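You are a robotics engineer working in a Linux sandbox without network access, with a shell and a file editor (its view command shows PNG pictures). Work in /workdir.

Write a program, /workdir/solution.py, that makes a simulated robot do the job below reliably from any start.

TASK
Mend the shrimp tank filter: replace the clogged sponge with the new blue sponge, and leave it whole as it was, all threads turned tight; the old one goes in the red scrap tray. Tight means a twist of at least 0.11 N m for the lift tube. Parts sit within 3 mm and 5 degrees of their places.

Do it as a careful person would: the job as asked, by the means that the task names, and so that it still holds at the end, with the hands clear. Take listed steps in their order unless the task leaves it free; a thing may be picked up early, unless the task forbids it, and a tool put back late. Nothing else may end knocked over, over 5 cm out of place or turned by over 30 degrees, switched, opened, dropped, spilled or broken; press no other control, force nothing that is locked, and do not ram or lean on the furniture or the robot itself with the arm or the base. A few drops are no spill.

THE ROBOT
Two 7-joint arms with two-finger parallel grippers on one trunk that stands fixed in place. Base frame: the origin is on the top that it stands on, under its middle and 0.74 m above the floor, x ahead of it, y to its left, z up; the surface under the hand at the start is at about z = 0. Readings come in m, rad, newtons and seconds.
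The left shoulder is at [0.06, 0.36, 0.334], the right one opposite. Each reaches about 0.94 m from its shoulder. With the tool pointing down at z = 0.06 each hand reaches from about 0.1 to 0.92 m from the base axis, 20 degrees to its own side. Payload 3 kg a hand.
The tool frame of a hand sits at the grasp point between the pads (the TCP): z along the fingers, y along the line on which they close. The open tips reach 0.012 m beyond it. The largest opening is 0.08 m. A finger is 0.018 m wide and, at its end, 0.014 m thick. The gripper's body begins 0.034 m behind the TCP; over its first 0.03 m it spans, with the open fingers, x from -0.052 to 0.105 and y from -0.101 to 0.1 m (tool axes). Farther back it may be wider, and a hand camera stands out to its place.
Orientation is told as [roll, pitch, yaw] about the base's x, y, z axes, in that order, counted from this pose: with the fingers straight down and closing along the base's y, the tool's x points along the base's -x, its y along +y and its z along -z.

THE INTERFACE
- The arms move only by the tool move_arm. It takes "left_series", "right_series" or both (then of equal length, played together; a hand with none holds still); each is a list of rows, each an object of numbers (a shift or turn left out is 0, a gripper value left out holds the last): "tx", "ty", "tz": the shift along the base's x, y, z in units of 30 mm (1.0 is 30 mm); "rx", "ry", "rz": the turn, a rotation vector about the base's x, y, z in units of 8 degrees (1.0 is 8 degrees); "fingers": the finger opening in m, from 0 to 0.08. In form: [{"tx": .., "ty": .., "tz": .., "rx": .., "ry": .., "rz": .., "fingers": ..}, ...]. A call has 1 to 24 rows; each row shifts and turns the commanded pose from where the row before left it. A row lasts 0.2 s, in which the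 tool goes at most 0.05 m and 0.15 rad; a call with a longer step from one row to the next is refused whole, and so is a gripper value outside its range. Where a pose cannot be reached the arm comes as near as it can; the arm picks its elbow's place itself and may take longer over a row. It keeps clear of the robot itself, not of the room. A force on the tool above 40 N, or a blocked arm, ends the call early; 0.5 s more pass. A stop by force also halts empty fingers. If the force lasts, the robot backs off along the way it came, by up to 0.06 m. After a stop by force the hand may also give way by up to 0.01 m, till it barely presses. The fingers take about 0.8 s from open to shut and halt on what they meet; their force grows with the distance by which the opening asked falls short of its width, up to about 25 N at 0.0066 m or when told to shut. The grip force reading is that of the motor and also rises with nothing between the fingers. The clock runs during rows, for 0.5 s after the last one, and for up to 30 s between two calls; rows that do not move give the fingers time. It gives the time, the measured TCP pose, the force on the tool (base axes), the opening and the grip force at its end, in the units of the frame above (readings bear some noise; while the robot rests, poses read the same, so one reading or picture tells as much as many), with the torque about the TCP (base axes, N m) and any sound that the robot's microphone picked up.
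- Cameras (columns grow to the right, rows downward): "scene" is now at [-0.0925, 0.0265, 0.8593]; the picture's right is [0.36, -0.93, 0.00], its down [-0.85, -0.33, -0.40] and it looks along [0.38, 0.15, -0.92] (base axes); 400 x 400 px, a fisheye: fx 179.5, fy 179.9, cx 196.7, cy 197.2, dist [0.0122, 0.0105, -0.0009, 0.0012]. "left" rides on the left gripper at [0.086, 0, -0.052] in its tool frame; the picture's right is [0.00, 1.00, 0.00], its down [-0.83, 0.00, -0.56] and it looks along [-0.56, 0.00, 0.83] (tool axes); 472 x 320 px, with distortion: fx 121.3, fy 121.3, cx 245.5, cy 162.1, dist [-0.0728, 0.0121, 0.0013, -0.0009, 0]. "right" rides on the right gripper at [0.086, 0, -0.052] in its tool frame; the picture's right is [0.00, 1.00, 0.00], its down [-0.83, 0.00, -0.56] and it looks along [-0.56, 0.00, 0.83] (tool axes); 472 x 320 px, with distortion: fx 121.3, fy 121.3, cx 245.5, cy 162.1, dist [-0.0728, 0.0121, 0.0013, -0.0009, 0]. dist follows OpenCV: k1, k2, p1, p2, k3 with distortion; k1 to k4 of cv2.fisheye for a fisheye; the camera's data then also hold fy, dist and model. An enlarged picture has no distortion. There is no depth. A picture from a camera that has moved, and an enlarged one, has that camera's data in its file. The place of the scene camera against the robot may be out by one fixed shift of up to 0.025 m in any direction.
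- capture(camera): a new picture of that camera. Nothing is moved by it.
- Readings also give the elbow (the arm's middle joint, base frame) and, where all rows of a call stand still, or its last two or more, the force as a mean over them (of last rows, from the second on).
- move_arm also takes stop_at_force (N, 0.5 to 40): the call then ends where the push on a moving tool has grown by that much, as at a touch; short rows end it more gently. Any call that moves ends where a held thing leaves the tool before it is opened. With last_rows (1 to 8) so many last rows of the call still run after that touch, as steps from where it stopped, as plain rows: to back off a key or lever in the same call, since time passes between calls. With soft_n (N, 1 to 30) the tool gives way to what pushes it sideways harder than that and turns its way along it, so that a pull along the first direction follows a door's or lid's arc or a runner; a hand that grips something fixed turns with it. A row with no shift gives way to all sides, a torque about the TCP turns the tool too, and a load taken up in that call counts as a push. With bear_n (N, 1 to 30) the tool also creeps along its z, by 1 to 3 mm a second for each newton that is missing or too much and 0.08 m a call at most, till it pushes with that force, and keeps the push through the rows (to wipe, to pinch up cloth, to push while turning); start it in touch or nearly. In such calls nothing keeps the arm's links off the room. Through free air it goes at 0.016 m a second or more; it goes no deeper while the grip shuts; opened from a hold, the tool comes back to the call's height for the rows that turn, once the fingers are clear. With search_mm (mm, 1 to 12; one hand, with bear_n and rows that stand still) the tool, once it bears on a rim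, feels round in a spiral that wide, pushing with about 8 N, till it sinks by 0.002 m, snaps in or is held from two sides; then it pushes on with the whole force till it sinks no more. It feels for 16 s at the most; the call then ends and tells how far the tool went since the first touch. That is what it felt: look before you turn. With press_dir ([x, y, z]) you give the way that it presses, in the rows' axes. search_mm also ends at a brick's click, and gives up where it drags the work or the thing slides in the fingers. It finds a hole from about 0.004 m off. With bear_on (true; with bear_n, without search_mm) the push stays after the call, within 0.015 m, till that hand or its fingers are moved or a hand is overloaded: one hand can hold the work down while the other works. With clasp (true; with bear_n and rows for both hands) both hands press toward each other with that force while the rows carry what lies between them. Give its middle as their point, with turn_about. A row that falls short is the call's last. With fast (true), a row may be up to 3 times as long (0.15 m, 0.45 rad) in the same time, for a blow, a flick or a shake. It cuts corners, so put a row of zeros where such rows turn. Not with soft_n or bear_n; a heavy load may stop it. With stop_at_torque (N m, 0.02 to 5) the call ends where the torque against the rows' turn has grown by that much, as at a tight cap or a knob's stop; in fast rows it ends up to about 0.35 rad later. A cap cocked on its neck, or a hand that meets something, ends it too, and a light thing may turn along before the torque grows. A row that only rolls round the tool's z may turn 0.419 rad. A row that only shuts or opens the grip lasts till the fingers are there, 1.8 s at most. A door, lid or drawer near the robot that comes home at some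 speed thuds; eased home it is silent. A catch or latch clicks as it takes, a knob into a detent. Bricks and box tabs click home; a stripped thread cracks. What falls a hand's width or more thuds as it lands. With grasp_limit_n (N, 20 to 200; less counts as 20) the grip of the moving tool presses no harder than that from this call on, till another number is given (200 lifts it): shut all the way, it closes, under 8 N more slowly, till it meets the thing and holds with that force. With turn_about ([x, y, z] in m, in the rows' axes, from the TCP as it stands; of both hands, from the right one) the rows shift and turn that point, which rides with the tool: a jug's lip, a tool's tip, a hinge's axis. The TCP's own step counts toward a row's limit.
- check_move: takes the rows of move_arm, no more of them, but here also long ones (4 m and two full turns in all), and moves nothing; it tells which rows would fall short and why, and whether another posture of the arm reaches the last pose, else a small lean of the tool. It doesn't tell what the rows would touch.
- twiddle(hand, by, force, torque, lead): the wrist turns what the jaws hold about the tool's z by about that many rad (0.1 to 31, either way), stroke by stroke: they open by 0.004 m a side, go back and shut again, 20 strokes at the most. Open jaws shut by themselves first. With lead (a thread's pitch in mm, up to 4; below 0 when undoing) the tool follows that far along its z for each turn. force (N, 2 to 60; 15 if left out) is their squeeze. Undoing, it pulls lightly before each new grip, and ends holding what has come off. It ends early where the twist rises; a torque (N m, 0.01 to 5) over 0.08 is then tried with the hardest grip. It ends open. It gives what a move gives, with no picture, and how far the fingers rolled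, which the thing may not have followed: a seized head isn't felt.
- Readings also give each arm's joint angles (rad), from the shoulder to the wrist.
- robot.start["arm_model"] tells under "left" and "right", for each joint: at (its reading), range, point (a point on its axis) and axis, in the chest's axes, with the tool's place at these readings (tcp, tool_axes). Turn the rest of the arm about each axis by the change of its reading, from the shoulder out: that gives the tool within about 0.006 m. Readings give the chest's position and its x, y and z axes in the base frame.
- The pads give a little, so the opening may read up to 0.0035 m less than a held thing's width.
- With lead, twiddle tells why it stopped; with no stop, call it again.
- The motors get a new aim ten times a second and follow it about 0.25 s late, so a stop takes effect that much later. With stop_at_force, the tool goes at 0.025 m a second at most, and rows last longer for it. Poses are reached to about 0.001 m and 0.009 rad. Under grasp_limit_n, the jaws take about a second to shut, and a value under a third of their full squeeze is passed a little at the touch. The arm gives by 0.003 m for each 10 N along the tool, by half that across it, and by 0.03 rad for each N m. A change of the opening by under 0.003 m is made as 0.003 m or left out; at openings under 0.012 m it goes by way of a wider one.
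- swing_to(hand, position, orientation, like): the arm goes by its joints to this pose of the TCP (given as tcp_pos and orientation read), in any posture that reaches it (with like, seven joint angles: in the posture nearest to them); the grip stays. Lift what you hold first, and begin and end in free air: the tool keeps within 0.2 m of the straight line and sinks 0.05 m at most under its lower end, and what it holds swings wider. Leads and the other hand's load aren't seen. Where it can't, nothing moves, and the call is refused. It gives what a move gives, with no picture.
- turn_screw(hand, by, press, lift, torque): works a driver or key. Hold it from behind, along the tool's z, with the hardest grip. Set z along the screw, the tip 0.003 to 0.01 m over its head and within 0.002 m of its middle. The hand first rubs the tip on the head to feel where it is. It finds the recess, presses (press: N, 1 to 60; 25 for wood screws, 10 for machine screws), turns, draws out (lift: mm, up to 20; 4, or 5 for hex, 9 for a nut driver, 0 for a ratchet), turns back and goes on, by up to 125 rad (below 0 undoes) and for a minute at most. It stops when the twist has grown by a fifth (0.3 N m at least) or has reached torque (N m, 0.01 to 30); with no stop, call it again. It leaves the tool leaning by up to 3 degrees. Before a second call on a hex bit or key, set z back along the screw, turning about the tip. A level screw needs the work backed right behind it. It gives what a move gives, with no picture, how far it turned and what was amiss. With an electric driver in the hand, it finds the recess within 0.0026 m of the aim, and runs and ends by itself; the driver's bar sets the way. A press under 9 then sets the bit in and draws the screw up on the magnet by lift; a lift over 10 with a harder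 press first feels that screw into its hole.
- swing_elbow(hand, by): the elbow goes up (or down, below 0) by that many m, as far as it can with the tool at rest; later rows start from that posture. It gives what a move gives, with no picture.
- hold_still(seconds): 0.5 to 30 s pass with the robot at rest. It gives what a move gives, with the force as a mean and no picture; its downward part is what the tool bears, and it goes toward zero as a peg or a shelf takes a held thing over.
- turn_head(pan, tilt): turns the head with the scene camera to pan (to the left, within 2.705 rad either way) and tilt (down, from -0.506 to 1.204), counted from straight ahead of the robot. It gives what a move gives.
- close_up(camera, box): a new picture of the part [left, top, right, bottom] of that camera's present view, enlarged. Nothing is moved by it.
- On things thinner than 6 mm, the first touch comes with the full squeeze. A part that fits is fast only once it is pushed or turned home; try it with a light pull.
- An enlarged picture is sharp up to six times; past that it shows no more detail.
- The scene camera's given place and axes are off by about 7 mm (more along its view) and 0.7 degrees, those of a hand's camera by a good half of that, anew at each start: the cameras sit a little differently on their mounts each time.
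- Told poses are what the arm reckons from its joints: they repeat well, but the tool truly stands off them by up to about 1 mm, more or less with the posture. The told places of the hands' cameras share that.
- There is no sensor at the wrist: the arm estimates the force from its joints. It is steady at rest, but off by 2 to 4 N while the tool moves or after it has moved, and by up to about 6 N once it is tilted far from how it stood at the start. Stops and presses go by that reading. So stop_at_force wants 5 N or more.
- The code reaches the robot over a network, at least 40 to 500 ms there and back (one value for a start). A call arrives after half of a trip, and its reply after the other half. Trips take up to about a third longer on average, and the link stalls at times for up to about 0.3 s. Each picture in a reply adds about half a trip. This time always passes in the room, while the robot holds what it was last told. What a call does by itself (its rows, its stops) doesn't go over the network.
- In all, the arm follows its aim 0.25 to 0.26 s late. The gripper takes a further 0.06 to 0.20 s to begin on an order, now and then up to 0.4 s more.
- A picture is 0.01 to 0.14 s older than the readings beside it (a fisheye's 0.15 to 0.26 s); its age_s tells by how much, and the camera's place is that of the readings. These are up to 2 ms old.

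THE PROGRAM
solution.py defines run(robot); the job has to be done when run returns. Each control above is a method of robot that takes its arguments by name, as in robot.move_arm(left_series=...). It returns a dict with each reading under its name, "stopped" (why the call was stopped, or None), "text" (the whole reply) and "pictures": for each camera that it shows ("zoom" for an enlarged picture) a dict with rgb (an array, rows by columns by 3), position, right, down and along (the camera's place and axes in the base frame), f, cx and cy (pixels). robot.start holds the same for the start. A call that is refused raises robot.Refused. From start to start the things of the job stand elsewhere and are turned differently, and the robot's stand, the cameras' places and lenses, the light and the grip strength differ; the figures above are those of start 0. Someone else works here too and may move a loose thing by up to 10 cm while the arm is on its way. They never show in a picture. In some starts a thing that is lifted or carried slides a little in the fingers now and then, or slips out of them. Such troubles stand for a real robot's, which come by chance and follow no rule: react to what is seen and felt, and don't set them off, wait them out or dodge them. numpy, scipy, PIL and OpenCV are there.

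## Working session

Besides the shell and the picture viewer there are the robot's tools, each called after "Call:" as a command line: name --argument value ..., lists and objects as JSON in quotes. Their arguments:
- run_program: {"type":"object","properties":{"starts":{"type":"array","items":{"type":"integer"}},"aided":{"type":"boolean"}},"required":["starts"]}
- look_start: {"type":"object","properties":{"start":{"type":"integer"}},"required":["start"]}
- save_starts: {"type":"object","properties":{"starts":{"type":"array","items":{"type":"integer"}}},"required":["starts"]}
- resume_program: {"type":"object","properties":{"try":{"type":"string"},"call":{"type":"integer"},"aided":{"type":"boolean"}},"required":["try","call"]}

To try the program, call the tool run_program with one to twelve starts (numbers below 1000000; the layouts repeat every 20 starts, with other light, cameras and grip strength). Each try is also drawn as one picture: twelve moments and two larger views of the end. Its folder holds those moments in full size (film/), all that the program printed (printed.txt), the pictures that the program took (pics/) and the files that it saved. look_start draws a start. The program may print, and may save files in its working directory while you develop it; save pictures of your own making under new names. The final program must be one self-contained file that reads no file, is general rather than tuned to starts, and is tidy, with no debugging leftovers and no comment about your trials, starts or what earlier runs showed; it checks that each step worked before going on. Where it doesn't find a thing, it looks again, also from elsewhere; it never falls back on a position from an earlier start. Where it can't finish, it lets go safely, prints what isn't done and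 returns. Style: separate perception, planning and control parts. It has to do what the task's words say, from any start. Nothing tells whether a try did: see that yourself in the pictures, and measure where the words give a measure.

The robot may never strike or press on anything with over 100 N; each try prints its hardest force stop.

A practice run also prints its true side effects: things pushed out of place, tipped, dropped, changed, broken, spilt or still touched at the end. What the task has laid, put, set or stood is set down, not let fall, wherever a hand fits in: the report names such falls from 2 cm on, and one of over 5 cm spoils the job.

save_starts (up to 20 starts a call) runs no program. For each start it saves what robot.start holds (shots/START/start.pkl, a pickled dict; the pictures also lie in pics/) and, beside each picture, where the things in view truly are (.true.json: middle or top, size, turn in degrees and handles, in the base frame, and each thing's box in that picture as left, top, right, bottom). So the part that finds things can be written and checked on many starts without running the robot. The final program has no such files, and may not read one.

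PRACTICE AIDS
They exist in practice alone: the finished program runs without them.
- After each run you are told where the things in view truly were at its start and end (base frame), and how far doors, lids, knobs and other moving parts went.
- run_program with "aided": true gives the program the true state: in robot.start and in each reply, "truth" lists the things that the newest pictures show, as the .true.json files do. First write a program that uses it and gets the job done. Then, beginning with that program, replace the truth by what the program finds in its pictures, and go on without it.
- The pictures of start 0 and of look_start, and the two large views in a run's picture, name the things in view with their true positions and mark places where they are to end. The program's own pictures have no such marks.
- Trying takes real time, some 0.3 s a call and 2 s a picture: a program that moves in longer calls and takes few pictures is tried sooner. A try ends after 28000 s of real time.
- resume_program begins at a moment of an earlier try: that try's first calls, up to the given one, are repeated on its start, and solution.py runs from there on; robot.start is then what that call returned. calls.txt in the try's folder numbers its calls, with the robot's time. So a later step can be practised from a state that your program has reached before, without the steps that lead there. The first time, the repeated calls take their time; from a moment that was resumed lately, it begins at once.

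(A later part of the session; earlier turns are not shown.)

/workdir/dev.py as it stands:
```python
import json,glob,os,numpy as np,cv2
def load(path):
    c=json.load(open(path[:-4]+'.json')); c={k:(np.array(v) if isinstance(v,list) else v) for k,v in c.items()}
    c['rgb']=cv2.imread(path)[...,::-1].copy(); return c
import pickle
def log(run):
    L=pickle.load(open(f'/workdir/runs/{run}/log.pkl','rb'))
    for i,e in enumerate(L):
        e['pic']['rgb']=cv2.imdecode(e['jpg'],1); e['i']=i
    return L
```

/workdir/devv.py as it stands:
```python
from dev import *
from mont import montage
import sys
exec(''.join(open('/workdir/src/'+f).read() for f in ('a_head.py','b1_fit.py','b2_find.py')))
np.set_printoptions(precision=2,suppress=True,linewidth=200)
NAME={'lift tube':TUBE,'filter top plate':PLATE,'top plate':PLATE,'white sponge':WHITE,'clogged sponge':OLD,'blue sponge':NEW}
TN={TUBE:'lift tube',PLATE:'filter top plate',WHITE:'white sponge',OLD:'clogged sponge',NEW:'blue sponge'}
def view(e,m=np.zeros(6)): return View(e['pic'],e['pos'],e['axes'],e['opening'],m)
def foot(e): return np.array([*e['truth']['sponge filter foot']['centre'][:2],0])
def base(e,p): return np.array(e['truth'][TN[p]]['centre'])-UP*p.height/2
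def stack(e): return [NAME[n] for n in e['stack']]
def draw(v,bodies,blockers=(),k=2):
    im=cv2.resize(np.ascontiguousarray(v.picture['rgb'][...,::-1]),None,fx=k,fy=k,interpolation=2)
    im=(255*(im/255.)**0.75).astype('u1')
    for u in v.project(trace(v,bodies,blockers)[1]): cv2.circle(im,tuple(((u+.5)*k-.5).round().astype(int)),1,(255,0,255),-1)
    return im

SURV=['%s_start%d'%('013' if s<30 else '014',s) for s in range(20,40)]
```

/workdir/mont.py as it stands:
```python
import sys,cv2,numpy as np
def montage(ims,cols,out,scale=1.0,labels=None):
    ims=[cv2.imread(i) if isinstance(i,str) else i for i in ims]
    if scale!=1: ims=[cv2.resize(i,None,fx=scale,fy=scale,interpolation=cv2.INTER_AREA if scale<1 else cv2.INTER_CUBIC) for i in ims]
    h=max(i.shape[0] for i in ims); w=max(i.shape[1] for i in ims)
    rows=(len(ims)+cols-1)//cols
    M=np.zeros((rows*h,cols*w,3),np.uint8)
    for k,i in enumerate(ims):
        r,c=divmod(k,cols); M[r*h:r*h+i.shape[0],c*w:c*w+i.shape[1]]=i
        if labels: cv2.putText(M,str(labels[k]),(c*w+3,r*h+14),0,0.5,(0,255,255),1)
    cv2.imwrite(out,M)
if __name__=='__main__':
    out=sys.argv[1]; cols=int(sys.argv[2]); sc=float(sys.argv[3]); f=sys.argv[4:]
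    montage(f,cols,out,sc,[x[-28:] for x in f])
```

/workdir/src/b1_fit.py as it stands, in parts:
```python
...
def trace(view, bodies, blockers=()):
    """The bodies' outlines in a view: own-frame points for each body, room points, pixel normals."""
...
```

Call:
run_program --starts '[64,65,66,67,68,69,70,71]' --aided true

```text
start 64: the program ran to its end; ended at 733 s after 779 calls; force stops 0; side effects: none; picture: runs/032_start64/film.png
truly, at the start (base frame, m): sponge filter foot middle [0.293, 0.216, 0.068], turned -38.0 degrees; filter stone basket middle [0.293, 0.216, 0.032], turned -38.0 degrees; blue sponge middle [0.533, 0.074, 0.018], turned -41.0 degrees; white sponge middle [0.293, 0.216, 0.093], turned -38.0 degrees; filter top plate middle [0.293, 0.216, 0.114], turned -38.0 degrees; lift tube middle [0.293, 0.216, 0.157], turned -38.0 degrees; clogged sponge middle [0.293, 0.216, 0.062], turned -38.0 degrees; filter scrap top [0.6, -0.061, 0.004], turned -61.0 degrees; sponge filter leaflet middle [0.52, 0.353, 0.133], turned -42.0 degrees; red scrap tray middle [0.6, -0.061, 0.015], turned -61.0 degrees
truly, at the end (base frame, m): sponge filter foot middle [0.289, 0.213, 0.068], turned -41.0 degrees; filter stone basket middle [0.289, 0.213, 0.032], turned -41.0 degrees; blue sponge middle [0.289, 0.213, 0.062], turned 12.0 degrees; white sponge middle [0.288, 0.213, 0.093], turned -33.0 degrees; filter top plate middle [0.289, 0.212, 0.114], turned -139.0 degrees; lift tube middle [0.289, 0.213, 0.157], turned -29.0 degrees; clogged sponge middle [0.625, -0.062, 0.022], turned -55.0 degrees; filter scrap top [0.609, -0.058, 0.004], turned -60.0 degrees; sponge filter leaflet middle [0.52, 0.353, 0.133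], turned -42.0 degrees; red scrap tray middle [0.609, -0.058, 0.015], turned -60.0 degrees
undone [] | unscrew@62:the filter is not where it was | take@252:the blue sponge is not where it was | mount@373:the top plate has slipped from the  | park@460:the arm fell short

start 65: the program ran to its end; ended at 771 s after 572 calls; force stops 0; side effects: none; picture: runs/032_start65/film.png
truly, at the start (base frame, m): sponge filter foot middle [0.2, 0.238, 0.068], turned -34.0 degrees; filter stone basket middle [0.2, 0.238, 0.032], turned -34.0 degrees; blue sponge middle [0.178, 0.043, 0.018], turned -34.0 degrees; white sponge middle [0.2, 0.238, 0.093], turned -34.0 degrees; filter top plate middle [0.2, 0.238, 0.114], turned -34.0 degrees; lift tube middle [0.2, 0.238, 0.157], turned -34.0 degrees; clogged sponge middle [0.2, 0.238, 0.062], turned -34.0 degrees; filter scrap top [0.44, -0.03, 0.004], turned -46.0 degrees; sponge filter leaflet middle [0.34, 0.402, 0.133], turned -36.0 degrees; red scrap tray middle [0.44, -0.03, 0.015], turned -46.0 degrees
truly, at the end (base frame, m): sponge filter foot middle [0.196, 0.232, 0.068], turned -32.0 degrees; filter stone basket middle [0.196, 0.232, 0.032], turned -32.0 degrees; blue sponge middle [0.196, 0.232, 0.062], turned -20.0 degrees; white sponge middle [0.196, 0.233, 0.093], turned -43.0 degrees; filter top plate middle [0.196, 0.233, 0.114], turned -33.0 degrees; lift tube middle [0.196, 0.232, 0.157], turned -106.0 degrees; clogged sponge middle [0.44, -0.032, 0.022], turned 44.0 degrees; filter scrap top [0.44, -0.029, 0.004], turned -46.0 degrees; red scrap tray middle [0.44, -0.029, 0.015], turned -46.0 degrees; sponge filter leaflet middle [0.34, 0.402, 0.133], turned -36.0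 degrees
undone [] | take@186:the filter is not where it was | scrap@219:the clogged sponge has slipped from | scrap@247:the clogged sponge has slipped from | take@373:the top plate has moved | take@381:the top plate has moved | take@425:the lift tube is not where it was

start 66: the program ran to its end; ended at 593 s after 565 calls; force stops 1, the hardest at 40 N; side effects: none; picture: runs/032_start66/film.png
truly, at the start (base frame, m): sponge filter foot middle [0.17, 0.21, 0.068], turned 22.0 degrees; filter stone basket middle [0.17, 0.21, 0.032], turned 22.0 degrees; blue sponge middle [0.266, 0.066, 0.018], turned 84.0 degrees; white sponge middle [0.17, 0.21, 0.093], turned 22.0 degrees; filter top plate middle [0.17, 0.21, 0.114], turned 22.0 degrees; lift tube middle [0.17, 0.21, 0.157], turned 22.0 degrees; clogged sponge middle [0.17, 0.21, 0.062], turned 22.0 degrees; filter scrap top [0.41, -0.043, 0.004], turned -46.0 degrees; sponge filter leaflet middle [0.262, 0.446, 0.133], turned -56.0 degrees; red scrap tray middle [0.41, -0.043, 0.015], turned -46.0 degrees
truly, at the end (base frame, m): sponge filter foot middle [0.17, 0.209, 0.068], turned 22.0 degrees; filter stone basket middle [0.17, 0.209, 0.032], turned 22.0 degrees; blue sponge middle [0.17, 0.21, 0.062], turned 93.0 degrees; white sponge middle [0.17, 0.21, 0.093], turned 22.0 degrees; filter top plate middle [0.17, 0.21, 0.114], turned 73.0 degrees; lift tube middle [0.23, 0.07, 0.014], turned -107.0 degrees; clogged sponge middle [0.243, -0.017, 0.022], turned -52.0 degrees; filter scrap top [0.233, -0.021, 0.004], turned -110.0 degrees; red scrap tray middle [0.233, -0.021, 0.015], turned -110.0 degrees; sponge filter leaflet middle [0.286, 0.458, 0.133],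 turned -49.0 degrees
undone ['the lift tube is not in its place', 'the lift tube is not tightened over the new sponge'] | unscrew@64:the filter is not where it was | take@302:the white sponge has moved | mount@371:the filter is not where it was | take@398:the hand met something | take@405:the lift tube is not where it was | mount@438:the lift tube has slipped from the  | take@480:the hand met something on its way do | take@490:the hand met something on its way do | take@500:the hand met something on its way do | take@510:the hand met something on its way do

start 67: the program ran to its end; ended at 798 s after 552 calls; force stops 0; side effects: none; picture: runs/032_start67/film.png
truly, at the start (base frame, m): sponge filter foot middle [0.303, 0.168, 0.068], turned -113.0 degrees; filter stone basket middle [0.303, 0.168, 0.032], turned -113.0 degrees; blue sponge middle [0.252, -0.001, 0.018], turned -67.0 degrees; white sponge middle [0.303, 0.168, 0.093], turned -113.0 degrees; filter top plate middle [0.303, 0.168, 0.114], turned -113.0 degrees; lift tube middle [0.303, 0.168, 0.157], turned -113.0 degrees; clogged sponge middle [0.303, 0.168, 0.062], turned -113.0 degrees; filter scrap top [0.522, -0.07, 0.004], turned -39.0 degrees; sponge filter leaflet middle [0.416, 0.407, 0.133], turned -30.0 degrees; red scrap tray middle [0.522, -0.07, 0.015], turned -39.0 degrees
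truly, at the end (base frame, m): sponge filter foot middle [0.299, 0.156, 0.068], turned -104.0 degrees; filter stone basket middle [0.298, 0.156, 0.032], turned -103.0 degrees; blue sponge middle [0.299, 0.156, 0.062], turned -49.0 degrees; white sponge middle [0.299, 0.157, 0.093], turned -112.0 degrees; filter top plate middle [0.299, 0.157, 0.114], turned 18.0 degrees; lift tube middle [0.299, 0.156, 0.157], turned -155.0 degrees; clogged sponge middle [0.516, -0.072, 0.022], turned -148.0 degrees; filter scrap top [0.522, -0.07, 0.004], turned -39.0 degrees; sponge filter leaflet middle [0.416, 0.407, 0.133], turned -30.0 degrees; red scrap tray middle [0.522, -0.07, 0.015], turned -39.0 degrees
undone [] | park@144:the top plate has slipped from the h | take@231:the blue sponge has moved | take@282:the white sponge has moved | take@333:the top plate is not where it was

start 68: the program ran to its end; ended at 696 s after 602 calls; force stops 0; side effects: none; picture: runs/032_start68/film.png
truly, at the start (base frame, m): sponge filter foot middle [0.219, 0.206, 0.068], turned 11.0 degrees; filter stone basket middle [0.219, 0.206, 0.032], turned 11.0 degrees; blue sponge middle [0.467, 0.112, 0.018], turned -144.0 degrees; white sponge middle [0.219, 0.206, 0.093], turned 11.0 degrees; filter top plate middle [0.219, 0.206, 0.114], turned 11.0 degrees; lift tube middle [0.219, 0.206, 0.157], turned 11.0 degrees; clogged sponge middle [0.219, 0.206, 0.062], turned 11.0 degrees; filter scrap top [0.616, 0.135, 0.004], turned -40.0 degrees; sponge filter leaflet middle [0.405, 0.493, 0.133], turned -50.0 degrees; red scrap tray middle [0.616, 0.135, 0.015], turned -40.0 degrees
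truly, at the end (base frame, m): sponge filter foot middle [0.22, 0.201, 0.068], turned 11.0 degrees; filter stone basket middle [0.22, 0.2, 0.032], turned 11.0 degrees; blue sponge middle [0.22, 0.2, 0.062], turned -92.0 degrees; white sponge middle [0.221, 0.201, 0.093], turned 16.0 degrees; filter top plate middle [0.221, 0.2, 0.114], turned 11.0 degrees; lift tube middle [0.22, 0.201, 0.157], turned -59.0 degrees; clogged sponge middle [0.616, 0.14, 0.022], turned 31.0 degrees; filter scrap top [0.616, 0.135, 0.004], turned -40.0 degrees; red scrap tray middle [0.616, 0.135, 0.015], turned -40.0 degrees
undone [] | take@201:the clogged sponge has slipped from  | scrap@243:the clogged sponge has slipped from | take@291:the blue sponge has moved | mount@316:the filter is not where it was | park@371:the white sponge has slipped from th | take@431:the top plate has moved

start 69: the program ran to its end; ended at 498 s after 455 calls; force stops 1, the hardest at 40 N; side effects: none; picture: runs/032_start69/film.png
truly, at the start (base frame, m): sponge filter foot middle [0.262, 0.288, 0.068], turned -70.0 degrees; filter stone basket middle [0.262, 0.288, 0.032], turned -70.0 degrees; blue sponge middle [0.344, 0.126, 0.018], turned 167.0 degrees; white sponge middle [0.262, 0.288, 0.093], turned -70.0 degrees; filter top plate middle [0.262, 0.288, 0.114], turned -70.0 degrees; lift tube middle [0.262, 0.288, 0.157], turned -70.0 degrees; clogged sponge middle [0.262, 0.288, 0.062], turned -70.0 degrees; filter scrap top [0.374, -0.089, 0.004], turned 54.0 degrees; sponge filter leaflet middle [0.437, 0.411, 0.133], turned -50.0 degrees; water test box middle [0.177, 0.757, 0.05], turned -50.0 degrees; red scrap tray middle [0.374, -0.089, 0.015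], turned 54.0 degrees
truly, at the end (base frame, m): sponge filter foot middle [0.262, 0.288, 0.068], turned -70.0 degrees; filter stone basket middle [0.261, 0.288, 0.032], turned -69.0 degrees; blue sponge middle [0.314, 0.126, 0.018], turned 147.0 degrees; white sponge middle [0.268, 0.016, 0.013], turned 148.0 degrees; filter top plate middle [0.263, 0.155, 0.008], turned -101.0 degrees; lift tube middle [0.181, 0.15, 0.035], turned 163.0 degrees; clogged sponge middle [0.481, 0.004, 0.032], turned -49.0 degrees; filter scrap top [0.508, 0.047, 0.004], turned 41.0 degrees; red scrap tray middle [0.508, 0.047, 0.015], turned 41.0 degrees; sponge filter leaflet middle [0.445, 0.425, 0.133], turned -46.0 degrees
undone ['the clogged sponge is not in the scrap tray', 'the blue sponge is not in its place', 'the white sponge is not in its place', 'the top plate is not in its place', 'the lift tube is not in its place', 'the lift tube is not tightened over the new sponge'] | take@127:the filter is not where it was | park@161:the top plate has slipped from the h | scrap@236:the clogged sponge has slipped from | take@277:something has been moved | take@318:the clogged sponge has moved | take@326:the clogged sponge has moved | take@338:the clogged sponge has moved | take@346:the clogged sponge has moved | take@389:the clogged sponge has moved | take@397:the clogged sponge has moved

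start 70: the program ran to its end; ended at 705 s after 497 calls; force stops 0; side effects: none; picture: runs/032_start70/film.png
truly, at the start (base frame, m): sponge filter foot middle [0.291, 0.142, 0.068], turned -5.0 degrees; filter stone basket middle [0.291, 0.142, 0.032], turned -5.0 degrees; blue sponge middle [0.441, 0.052, 0.018], turned 44.0 degrees; white sponge middle [0.291, 0.142, 0.093], turned -5.0 degrees; filter top plate middle [0.291, 0.142, 0.114], turned -5.0 degrees; lift tube middle [0.291, 0.142, 0.157], turned -5.0 degrees; clogged sponge middle [0.291, 0.142, 0.062], turned -5.0 degrees; filter scrap top [0.422, -0.125, 0.004], turned -73.0 degrees; sponge filter leaflet middle [0.409, 0.404, 0.133], turned -55.0 degrees; red scrap tray middle [0.422, -0.125, 0.015], turned -73.0 degrees
truly, at the end (base frame, m): sponge filter foot middle [0.289, 0.139, 0.068], turned -7.0 degrees; filter stone basket middle [0.289, 0.139, 0.032], turned -7.0 degrees; blue sponge middle [0.289, 0.139, 0.062], turned -58.0 degrees; white sponge middle [0.289, 0.139, 0.093], turned -9.0 degrees; filter top plate middle [0.289, 0.139, 0.114], turned -7.0 degrees; lift tube middle [0.289, 0.139, 0.157], turned 74.0 degrees; clogged sponge middle [0.406, -0.1, 0.022], turned -38.0 degrees; filter scrap top [0.419, -0.126, 0.004], turned -73.0 degrees; sponge filter leaflet middle [0.408, 0.408, 0.133], turned -54.0 degrees; red scrap tray middle [0.419, -0.126, 0.015], turned -73.0 degrees
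undone [] | park@112:the lift tube has slipped from the h | take@124:the filter is not where it was | take@229:something has been moved | take@323:the top plate has moved

start 71: the program ran to its end; ended at 824 s after 708 calls; force stops 0; side effects: none; picture: runs/032_start71/film.png
truly, at the start (base frame, m): sponge filter foot middle [0.251, 0.334, 0.068], turned -82.0 degrees; filter stone basket middle [0.251, 0.334, 0.032], turned -82.0 degrees; blue sponge middle [0.413, 0.115, 0.018], turned -44.0 degrees; white sponge middle [0.251, 0.334, 0.093], turned -82.0 degrees; filter top plate middle [0.251, 0.334, 0.114], turned -82.0 degrees; lift tube middle [0.251, 0.334, 0.157], turned -82.0 degrees; clogged sponge middle [0.251, 0.334, 0.062], turned -82.0 degrees; filter scrap top [0.392, -0.063, 0.004], turned 8.0 degrees; sponge filter leaflet middle [0.466, 0.429, 0.133], turned -49.0 degrees; red scrap tray middle [0.392, -0.063, 0.015], turned 8.0 degrees
truly, at the end (base frame, m): sponge filter foot middle [0.253, 0.312, 0.068], turned -93.0 degrees; filter stone basket middle [0.253, 0.312, 0.032], turned -93.0 degrees; blue sponge middle [0.253, 0.312, 0.062], turned -16.0 degrees; white sponge middle [0.253, 0.312, 0.093], turned 34.0 degrees; filter top plate middle [0.253, 0.312, 0.114], turned -104.0 degrees; lift tube middle [0.253, 0.312, 0.157], turned 10.0 degrees; clogged sponge middle [0.392, -0.064, 0.022], turned -117.0 degrees; filter scrap top [0.392, -0.063, 0.004], turned 8.0 degrees; red scrap tray middle [0.392, -0.063, 0.015], turned 8.0 degrees; sponge filter leaflet middle [0.466, 0.429, 0.133], turned -49.0 degrees
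undone [] | take@193:the filter is not where it was | take@243:something has been moved | mount@273:the filter is not where it was | mount@406:the lift tube has slipped from the  | mount@649:the filter is not where it was
```

```bash
cd /workdir; cat > tr.sh <<'EOF'
#!/bin/bash
# tr.sh RUN FROM TO [extra exclude regex]
awk -v a=$2 -v b=$3 '$1>=a && $1<=b' runs/$1/trace.txt | sed -E 's/^ *([0-9]+) +[0-9.]+ +/\1 /; s/stopped in row ([0-9]+) \(right hand\)://; s/the held thing left the tool.*\[(.*)\] \[/LEFT [\1] [/' | grep -vE "match_filter|fit_held|PRINT|JAW|match_on${4:+|$4}" | cut -c1-150
EOF
chmod +x tr.sh; ./tr.sh 032_start66 360 500 'check_hold'; echo; grep -E 'MOVED|DROP|40 N|above' runs/032_start66/trace.txt | cut -c1-200
```

```text
363 == MOVED filter [ 20.8 -47.7   0. ]
363 == mount top plate
371 !! Setback('the filter is not where it was')
371 == back_off top plate
373 == search top plate
378 == mount top plate
384 check_filter ferr [0.1 0.6] y22
390 feel_down [0. 0. 0.]
396 == MOVED part [48.6 47.4  0. ]
396 == take lift tube 
398 STOP move_arm {}  the force on the tool passed its limit [0.3726, 0.2009, 0.1153] [-1.2, 0.9, -0.6]
398 !! Setback('the hand met something')
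398 == back_off 
400 == take lift tube 
402 approach rel 90 tilt 0 at [444.1 197.3  48. ]
405 match_part lift tube score 0.16 err [ 36.   41.1 -21.7] tilt 95/0
405 !! Setback('the lift tube is not where it was')
405 == back_off 
407 == search 
412 match_part lift tube score 0.86 err [ 0.2  0.  -0. ] tilt 0/0
412 == take lift tube 
414 approach rel 90 tilt 0 at [395.2 150.   48. ]
417 match_part lift tube score 0.89 err [ 0.4 -0.1 -0. ] tilt 0/0
421 match_part lift tube score 0.83 err [ 1.  -0.5  0. ] tilt 0/0
427 == mount lift tube
437 == DROP lift tube stem at [164.5 192.8 202.6] r 0.018 [[0.334, 0.017, 0.014] y-26 t96]
438 !! Setback('the lift tube has slipped from the hand')
438 == back_off 
441 == search 
446 match_part lift tube score 0.72 err [ 0.4 -0.1  0.6] tilt 97/96
446 == take lift tube 
446 approach None
446 == drag_clear
448 approach rel 149 tilt 0 at [334.4  16.9  15. ]
451 match_part lift tube score 0.79 err [-0.4 -0.5  0.6] tilt 97/96
455 match_part lift tube score 0.79 err [-0.3 -0.9  0.6] tilt 96/96
463 approach rel 90 tilt 0 at [230.   60.1  17. ]
467 == search 
472 match_part lift tube score 0.74 err [ 0.3 -0.   0.9] tilt 96/96
472 == take lift tube 
475 approach rel 88 tilt 52 at [240.   61.5  17.5]
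478 match_part lift tube score 0.65 err [ 0.9 -1.6 -0.4] tilt 96/96
480 STOP move_arm {'stop_at_force': 8}  the force on the tool changed by as muc [0.2405, 0.0593, 0.0431] [-4.1, 0.3, 2.5]
480 !! Setback('the hand met something on its way down')
480 == back_off 
483 == take lift tube 
485 approach rel 89 tilt 52 at [240.7  60.1  17.5]
488 match_part lift tube score 0.64 err [ 0.6 -1.6 -0. ] tilt 97/96
490 STOP move_arm {'stop_at_force': 8}  the force on the tool changed by as muc [0.2408, 0.0602, 0.0427] [-4.6, 0.6, 3.7]
490 !! Setback('the hand met something on its way down')
490 == back_off 
493 == take lift tube 
495 approach rel 89 tilt 52 at [240.4  60.1  17.5]
498 match_part lift tube score 0.65 err [ 1.  -2.4 -0.3] tilt 96/96
500 STOP move_arm {'stop_at_force': 8}  the force on the tool changed by as muc [0.2407, 0.0603, 0.0433] [-4.2, 0.2, 3.7]
500 !! Setback('the hand met something on its way down')
500 == back_off 

  46   43.1 == MOVED filter [36.6 -0.3  0. ]
 363  387.9 == MOVED filter [ 20.8 -47.7   0. ]
 396  418.1 == MOVED part [48.6 47.4  0. ]
 437  460.1  == DROP lift tube stem at [164.5 192.8 202.6] r 0.018 [[0.334, 0.017, 0.014] y-26 t96]
```

```bash
cd /workdir && ./tr.sh 032_start69 115 330 'check_hold|LEFT'
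```

```text
120 match_part lift tube score 0.89 err [-0.1  0.1 -0. ] tilt 0/0
120 == MOVED filter [ 45.5 -30.1   0. ]
120 == take top plate 
124 approach rel 90 tilt 0 at [308.  258.2 124.5]
127 !! Setback('the filter is not where it was')
127 == back_off 
130 == search 
135 == take top plate 
137 approach rel 90 tilt 0 at [262.  289.2 124.5]
140 check_filter ferr [0.2 0.7] y-70
150 == park top plate
160 == DROP top plate tilted at [272.7 144.7  69.7] r 0.144 [[0.263, 0.155, 0.008] y-101 t0]
161 !! Setback('the top plate has slipped from the hand')
161 == back_off 
164 == search 
169 match_part top plate score 0.92 err [ 1.6  0.5 -0. ] tilt 0/0
169 == take white sponge 
171 approach rel 70 tilt 45 at [264.6 286.9  98. ]
174 check_filter ferr [1.  0.4] y-70
187 == park white sponge
192 approach rel 300 tilt 45 at [261.3  14.9  28. ]
201 match_part white sponge score 0.96 err [-1.  -0.3 -0. ] tilt 0/0
201 == take clogged sponge 
206 approach rel 70 tilt 45 at [265.4 286.6  65. ]
209 check_filter ferr [1.  0.5] y-70
226 == MOVED tray [-17.2 -50.6   0. ]
226 == scrap clogged sponge
230 approach rel 91 tilt 45 at [ 356.8 -143.4   36.5]
236 !! Setback('the clogged sponge has slipped from the hand')
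236 == back_off 
239 == search 
244 match_part clogged sponge score 0.85 err [ 0.8 -0.3 -2.2] tilt 45/45
244 == take clogged sponge 
244 approach None
244 == drag_clear
246 approach rel 109 tilt 0 at [ 356.8 -133.3   32.8]
249 match_part clogged sponge score 0.79 err [ 0.6 -0.4 -0.6] tilt 44/45
254 match_part clogged sponge score 0.73 err [ 0.5 -0.1  0.1] tilt 45/45
255 STOP move_arm {'grasp_limit_n': 22}  the force on the tool passed its limit  [0.3569, -0.133, 0.0332] [-0.3, 0.4, -0.9]
262 approach rel 90 tilt 0 at [465.1  75.1  29.7]
263 STOP move_arm {'stop_at_force': 6}  the force on the tool changed by as muc [0.4654, 0.0749, 0.0335] [0.9, 1.0, -1.9]
266 == search 
271 match_part clogged sponge score 0.78 err [-1.7  0.3  0.1] tilt 91/90
271 == take clogged sponge 
275 approach rel 360 tilt -33 at [474.1  86.4  32. ]
277 !! Setback('something has been moved')
277 == back_off 
280 == search 
288 == take clogged sponge 
288 approach None
288 == drag_clear
290 approach rel 90 tilt 0 at [469.3  81.3  32.1]
293 match_part clogged sponge score 0.73 err [-0.1  0.7 -0.5] tilt 88/90
298 match_part clogged sponge score 0.67 err [-1.3  1.8  1.4] tilt 89/90
304 approach rel 120 tilt 0 at [394.9   0.   27. ]
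305 STOP move_arm {'stop_at_force': 6}  the force on the tool changed by as muc [0.3949, 0.0002, 0.0321] [-2.4, -1.1, 0.2]
308 == search 
313 match_part clogged sponge score 0.77 err [0.4 0.3 0.2] tilt 91/90
313 == take clogged sponge 
315 approach rel 209 tilt -33 at [395.8   7.5  31.1]
318 match_part clogged sponge score 0.72 err [1.9 3.2 4.2] tilt 29/90
318 !! Setback('the clogged sponge has moved')
318 == back_off 
321 == take clogged sponge 
321 approach None
321 == drag_clear
323 approach rel 120 tilt 0 at [398.9  17.2  35.2]
326 match_part clogged sponge score 0.61 err [0.5 0.9 0.6] tilt 88/90
326 !! Setback('the clogged sponge has moved')
326 == back_off 
329 == take clogged sponge 
329 approach None
329 == drag_clear
```

```bash
cd /workdir && awk '$1>=226 && $1<=237' runs/032_start69/trace.txt | cut -c1-170; python3 mont.py m.png 4 0.9 $(ls runs/032_start69/pics/*.png | awk -F/ '{split($4,a,"_"); if (a[1]+0>=0) print}' | head -0) 2>/dev/null; cat > t_a.py <<'EOF'
from devv import *
ims=[];lab=[]
for r,ns in (('032_start69',(231,232,236,243,244,249,254,270,271)),('032_start66',(451,455,471,478))):
  L=log(r)
  for e in L:
    if e['n'] in ns:
        t=e['truth']; print(r,e['n'],e['tag'],e['pos'].round(3),'tray',t['red scrap tray']['centre'],t['red scrap tray']['yaw'],'old',t['clogged sponge']['centre'],t['clogged sponge']['tilt'])
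        ims.append(np.ascontiguousarray(e['pic']['rgb'][...,::-1])); lab.append(r[-2:]+':%d'%e['n'])
montage(ims,4,'m.png',0.8,lab)
EOF
python3 t_a.py
```

```text
 226  251.2   fit_held 0.90 lean 0.8 
 226  251.2  check_hold clogged sponge d[  0.6   0.  -11.5] tilt 45.0 op 0.0468 f2.1 err [ 0.6 -0.3 -1.1] tilt 0/1
 226  251.2 == MOVED tray [-17.2 -50.6   0. ]
 226  251.2 == scrap clogged sponge
 230  259.9  approach rel 91 tilt 45 at [ 356.8 -143.4   36.5]
 232  259.9   fit_held 0.92 lean 0.9 
 232  259.9  check_hold clogged sponge d[  0.6   0.  -11.6] tilt 45.0 op 0.0468 f2.2 err [ 0.6 -0.5 -1.9] tilt 0/1
 235  265.1  STOP move_arm {'stop_at_force': 6} stopped in row 3 (right hand): the held thing left the tool; the comma [0.3567, -0.1433, 0.0411] [3.0, 1.1, -2.8]
 236  265.1   fit_held 0.26 lean 0.5 
 236  265.1   fit_held 0.50 lean 0.2 {'wide': True}
 236  265.1  !! Setback('the clogged sponge has slipped from the hand')
 236  265.1 PRINT Setback: the clogged sponge has slipped from the hand.
 236  265.1 == back_off 
032_start69 231 scrap/review [ 0.36 -0.14  0.08] tray [0.374, -0.089, 0.015] 54.0 old [0.355, -0.14, 0.069] 1
032_start69 232 scrap/check_hold [ 0.36 -0.14  0.08] tray [0.374, -0.089, 0.015] 54.0 old [0.354, -0.14, 0.069] 1
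032_start69 236 scrap/check_hold [ 0.36 -0.14  0.04] tray [0.373, -0.088, 0.015] 54.0 old [0.355, -0.139, 0.047] 6
032_start69 243 search [ 0.36 -0.14  0.25] tray [0.373, -0.089, 0.015] 54.0 old [0.356, -0.133, 0.035] 45
032_start69 244 search/spot_part/match_part [ 0.36 -0.14  0.25] tray [0.373, -0.089, 0.015] 54.0 old [0.356, -0.133, 0.035] 45
032_start69 249 take/drag_clear/match_part [ 0.36 -0.13  0.08] tray [0.373, -0.089, 0.015] 54.0 old [0.356, -0.133, 0.035] 45
032_start69 254 take/drag_clear/match_part [ 0.36 -0.13  0.03] tray [0.373, -0.089, 0.015] 54.0 old [0.356, -0.133, 0.035] 45
032_start69 270 search [0.47 0.07 0.25] tray [0.493, 0.126, 0.015] 47.0 old [0.471, 0.081, 0.032] 90
032_start69 271 search/spot_part/match_part [0.47 0.07 0.25] tray [0.493, 0.126, 0.015] 47.0 old [0.471, 0.081, 0.032] 90
032_start66 451 take/drag_clear/match_part [0.33 0.02 0.06] tray [0.41, -0.043, 0.015] -46.0 old [0.408, -0.034, 0.022] 0
032_start66 455 take/drag_clear/match_part [0.33 0.02 0.02] tray [0.41, -0.043, 0.015] -46.0 old [0.408, -0.034, 0.022] 0
032_start66 471 search [0.23 0.06 0.25] tray [0.231, -0.022, 0.015] -108.0 old [0.241, -0.018, 0.022] 0
032_start66 478 take/match_part [0.24 0.06 0.07] tray [0.231, -0.022, 0.015] -108.0 old [0.241, -0.018, 0.022] 0
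```

View /workdir/m.png

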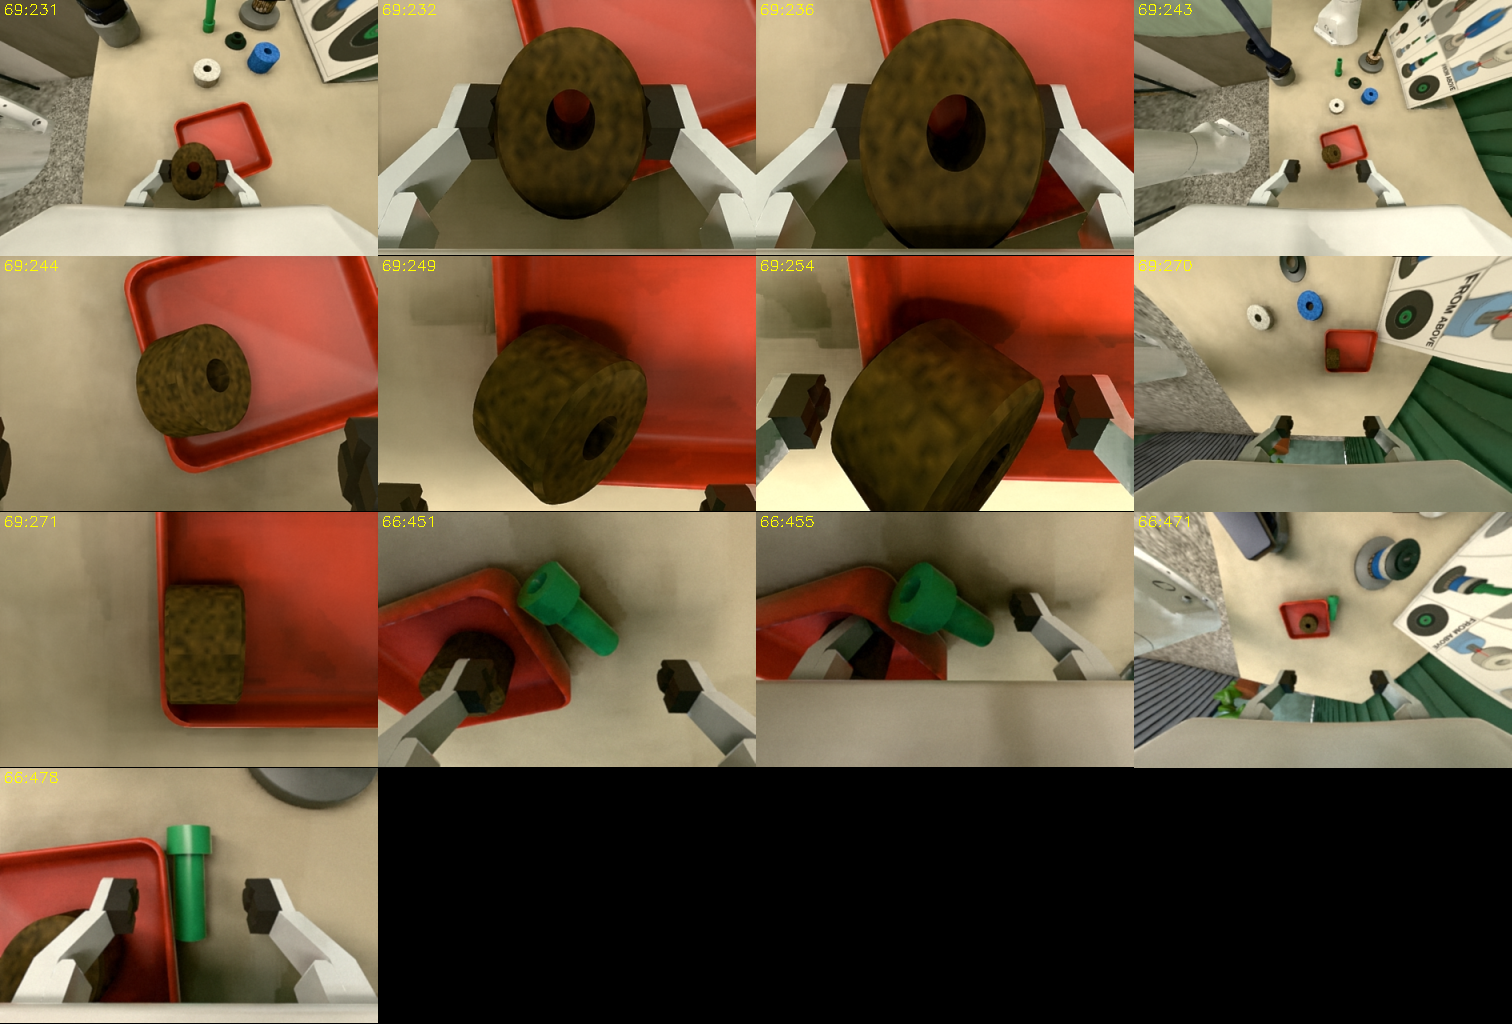

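```bash
cd /workdir && cat > t_a.py <<'EOF'
from devv import *
import zlib
L=log('032_start66')
print(L[0]['truth']['sponge filter leaflet'])
last=None
for r in ('032_start66','032_start69','032_start70','032_start64'):
  last=None
  for e in log(r):
    t=e['truth']; k=(tuple(t['sponge filter leaflet']['centre']),t['sponge filter leaflet']['yaw'],tuple(t['red scrap tray']['centre']))
    if k!=last: print(r,e['n'],e['tag'],e['pos'].round(3),k)
    last=k
EOF
python3 t_a.py; grep -E 'MOVED' runs/032_start64/trace.txt runs/032_start70/trace.txt; python3 - <<'EOF'
import cv2,numpy as np
a=[cv2.resize(cv2.imread('/workdir/runs/032_start66/map.png'),None,fx=2,fy=2,interpolation=0), cv2.imread('/workdir/runs/032_start66/film.png')]
print(a[1].shape)
cv2.imwrite('/workdir/m.png', a[1][-520:])
EOF
```

```text
{'name': 'sponge filter leaflet', 'centre': [0.262, 0.446, 0.133], 'size': [0.42, 0.193, 0.265], 'yaw': -56.0, 'tilt': 0, 'foot_top_z': [0.0, 0.265]}
032_start66 5 survey [0.4  0.12 0.36] ((0.262, 0.446, 0.133), -56.0, (0.41, -0.043, 0.015))
032_start66 404 take/review [0.44 0.2  0.1 ] ((0.286, 0.458, 0.133), -49.0, (0.41, -0.043, 0.015))
032_start66 471 search [0.23 0.06 0.25] ((0.286, 0.458, 0.133), -49.0, (0.231, -0.022, 0.015))
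032_start66 497 take/review [0.24 0.06 0.07] ((0.286, 0.458, 0.133), -49.0, (0.232, -0.022, 0.015))
032_start66 527 take/review [0.24 0.06 0.07] ((0.286, 0.458, 0.133), -49.0, (0.233, -0.022, 0.015))
032_start66 537 take/review [0.24 0.06 0.07] ((0.286, 0.458, 0.133), -49.0, (0.233, -0.021, 0.015))
032_start69 5 survey [0.4  0.12 0.36] ((0.437, 0.411, 0.133), -50.0, (0.374, -0.089, 0.015))
032_start69 236 scrap/check_hold [ 0.36 -0.14  0.04] ((0.437, 0.411, 0.133), -50.0, (0.373, -0.088, 0.015))
032_start69 243 search [ 0.36 -0.14  0.25] ((0.437, 0.411, 0.133), -50.0, (0.373, -0.089, 0.015))
032_start69 270 search [0.47 0.07 0.25] ((0.443, 0.421, 0.133), -47.0, (0.493, 0.126, 0.015))
032_start69 312 search [ 0.4  -0.    0.25] ((0.445, 0.425, 0.133), -46.0, (0.393, 0.059, 0.015))
032_start69 375 search [0.56 0.09 0.25] ((0.445, 0.425, 0.133), -46.0, (0.588, 0.138, 0.015))
032_start69 423 search [ 0.47 -0.    0.25] ((0.445, 0.425, 0.133), -46.0, (0.508, 0.047, 0.015))
032_start70 5 survey [0.4  0.12 0.36] ((0.409, 0.404, 0.133), -55.0, (0.422, -0.125, 0.015))
032_start70 224 scrap/match_part [ 0.41 -0.1   0.08] ((0.409, 0.404, 0.133), -55.0, (0.419, -0.126, 0.015))
032_start70 246 take/match_part [0.44 0.06 0.02] ((0.408, 0.408, 0.133), -54.0, (0.419, -0.126, 0.015))
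032_start64 5 survey [0.4  0.12 0.36] ((0.52, 0.353, 0.133), -42.0, (0.6, -0.061, 0.015))
032_start64 247 scrap/match_part [ 0.62 -0.07  0.08] ((0.52, 0.353, 0.133), -42.0, (0.609, -0.058, 0.015))
runs/032_start64/trace.txt:  44   39.1 == MOVED filter [-26.8 -10.8   0. ]
runs/032_start64/trace.txt: 233  244.6 == MOVED tray [28.  -6.2  0. ]
runs/032_start64/trace.txt: 247  263.5 == MOVED part [32.4 56.2  0. ]
runs/032_start70/trace.txt: 119  168.5 == MOVED filter [-5.2 31.9  0. ]
runs/032_start70/trace.txt: 224  312.7 == MOVED part [-54.4  40.    0. ]
runs/032_start70/trace.txt: 316  428.6 == MOVED part [-25.   -2.9   0. ]
(1000, 1280, 3)
```

View /workdir/m.png

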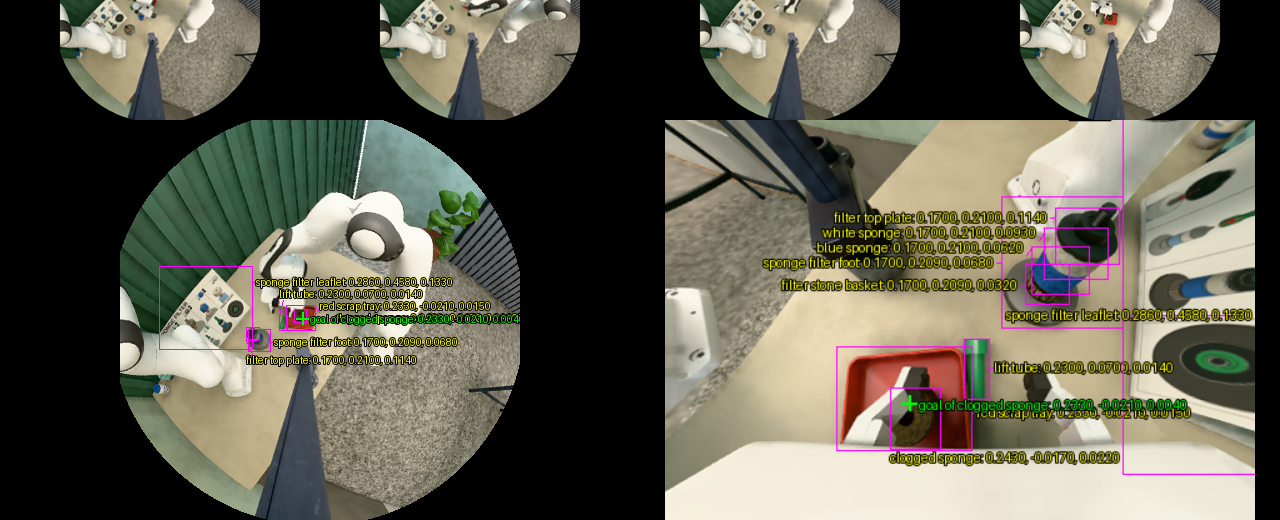

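```bash
cd /workdir && wc -l src/* && cat src/a_head.py && cat src/c_plan.py
```

```text
    147 src/a_head.py
    276 src/b1_fit.py
     89 src/b2_find.py
    338 src/c_plan.py
    171 src/d_arm.py
    224 src/e_look.py
    564 src/f_job.py
      0 src/old
     35 src/x_drop.py
     21 src/x_exp.py
     29 src/x_move.py
     95 src/z_dev.py
   1989 totalwc: src/old: Is a directory
```

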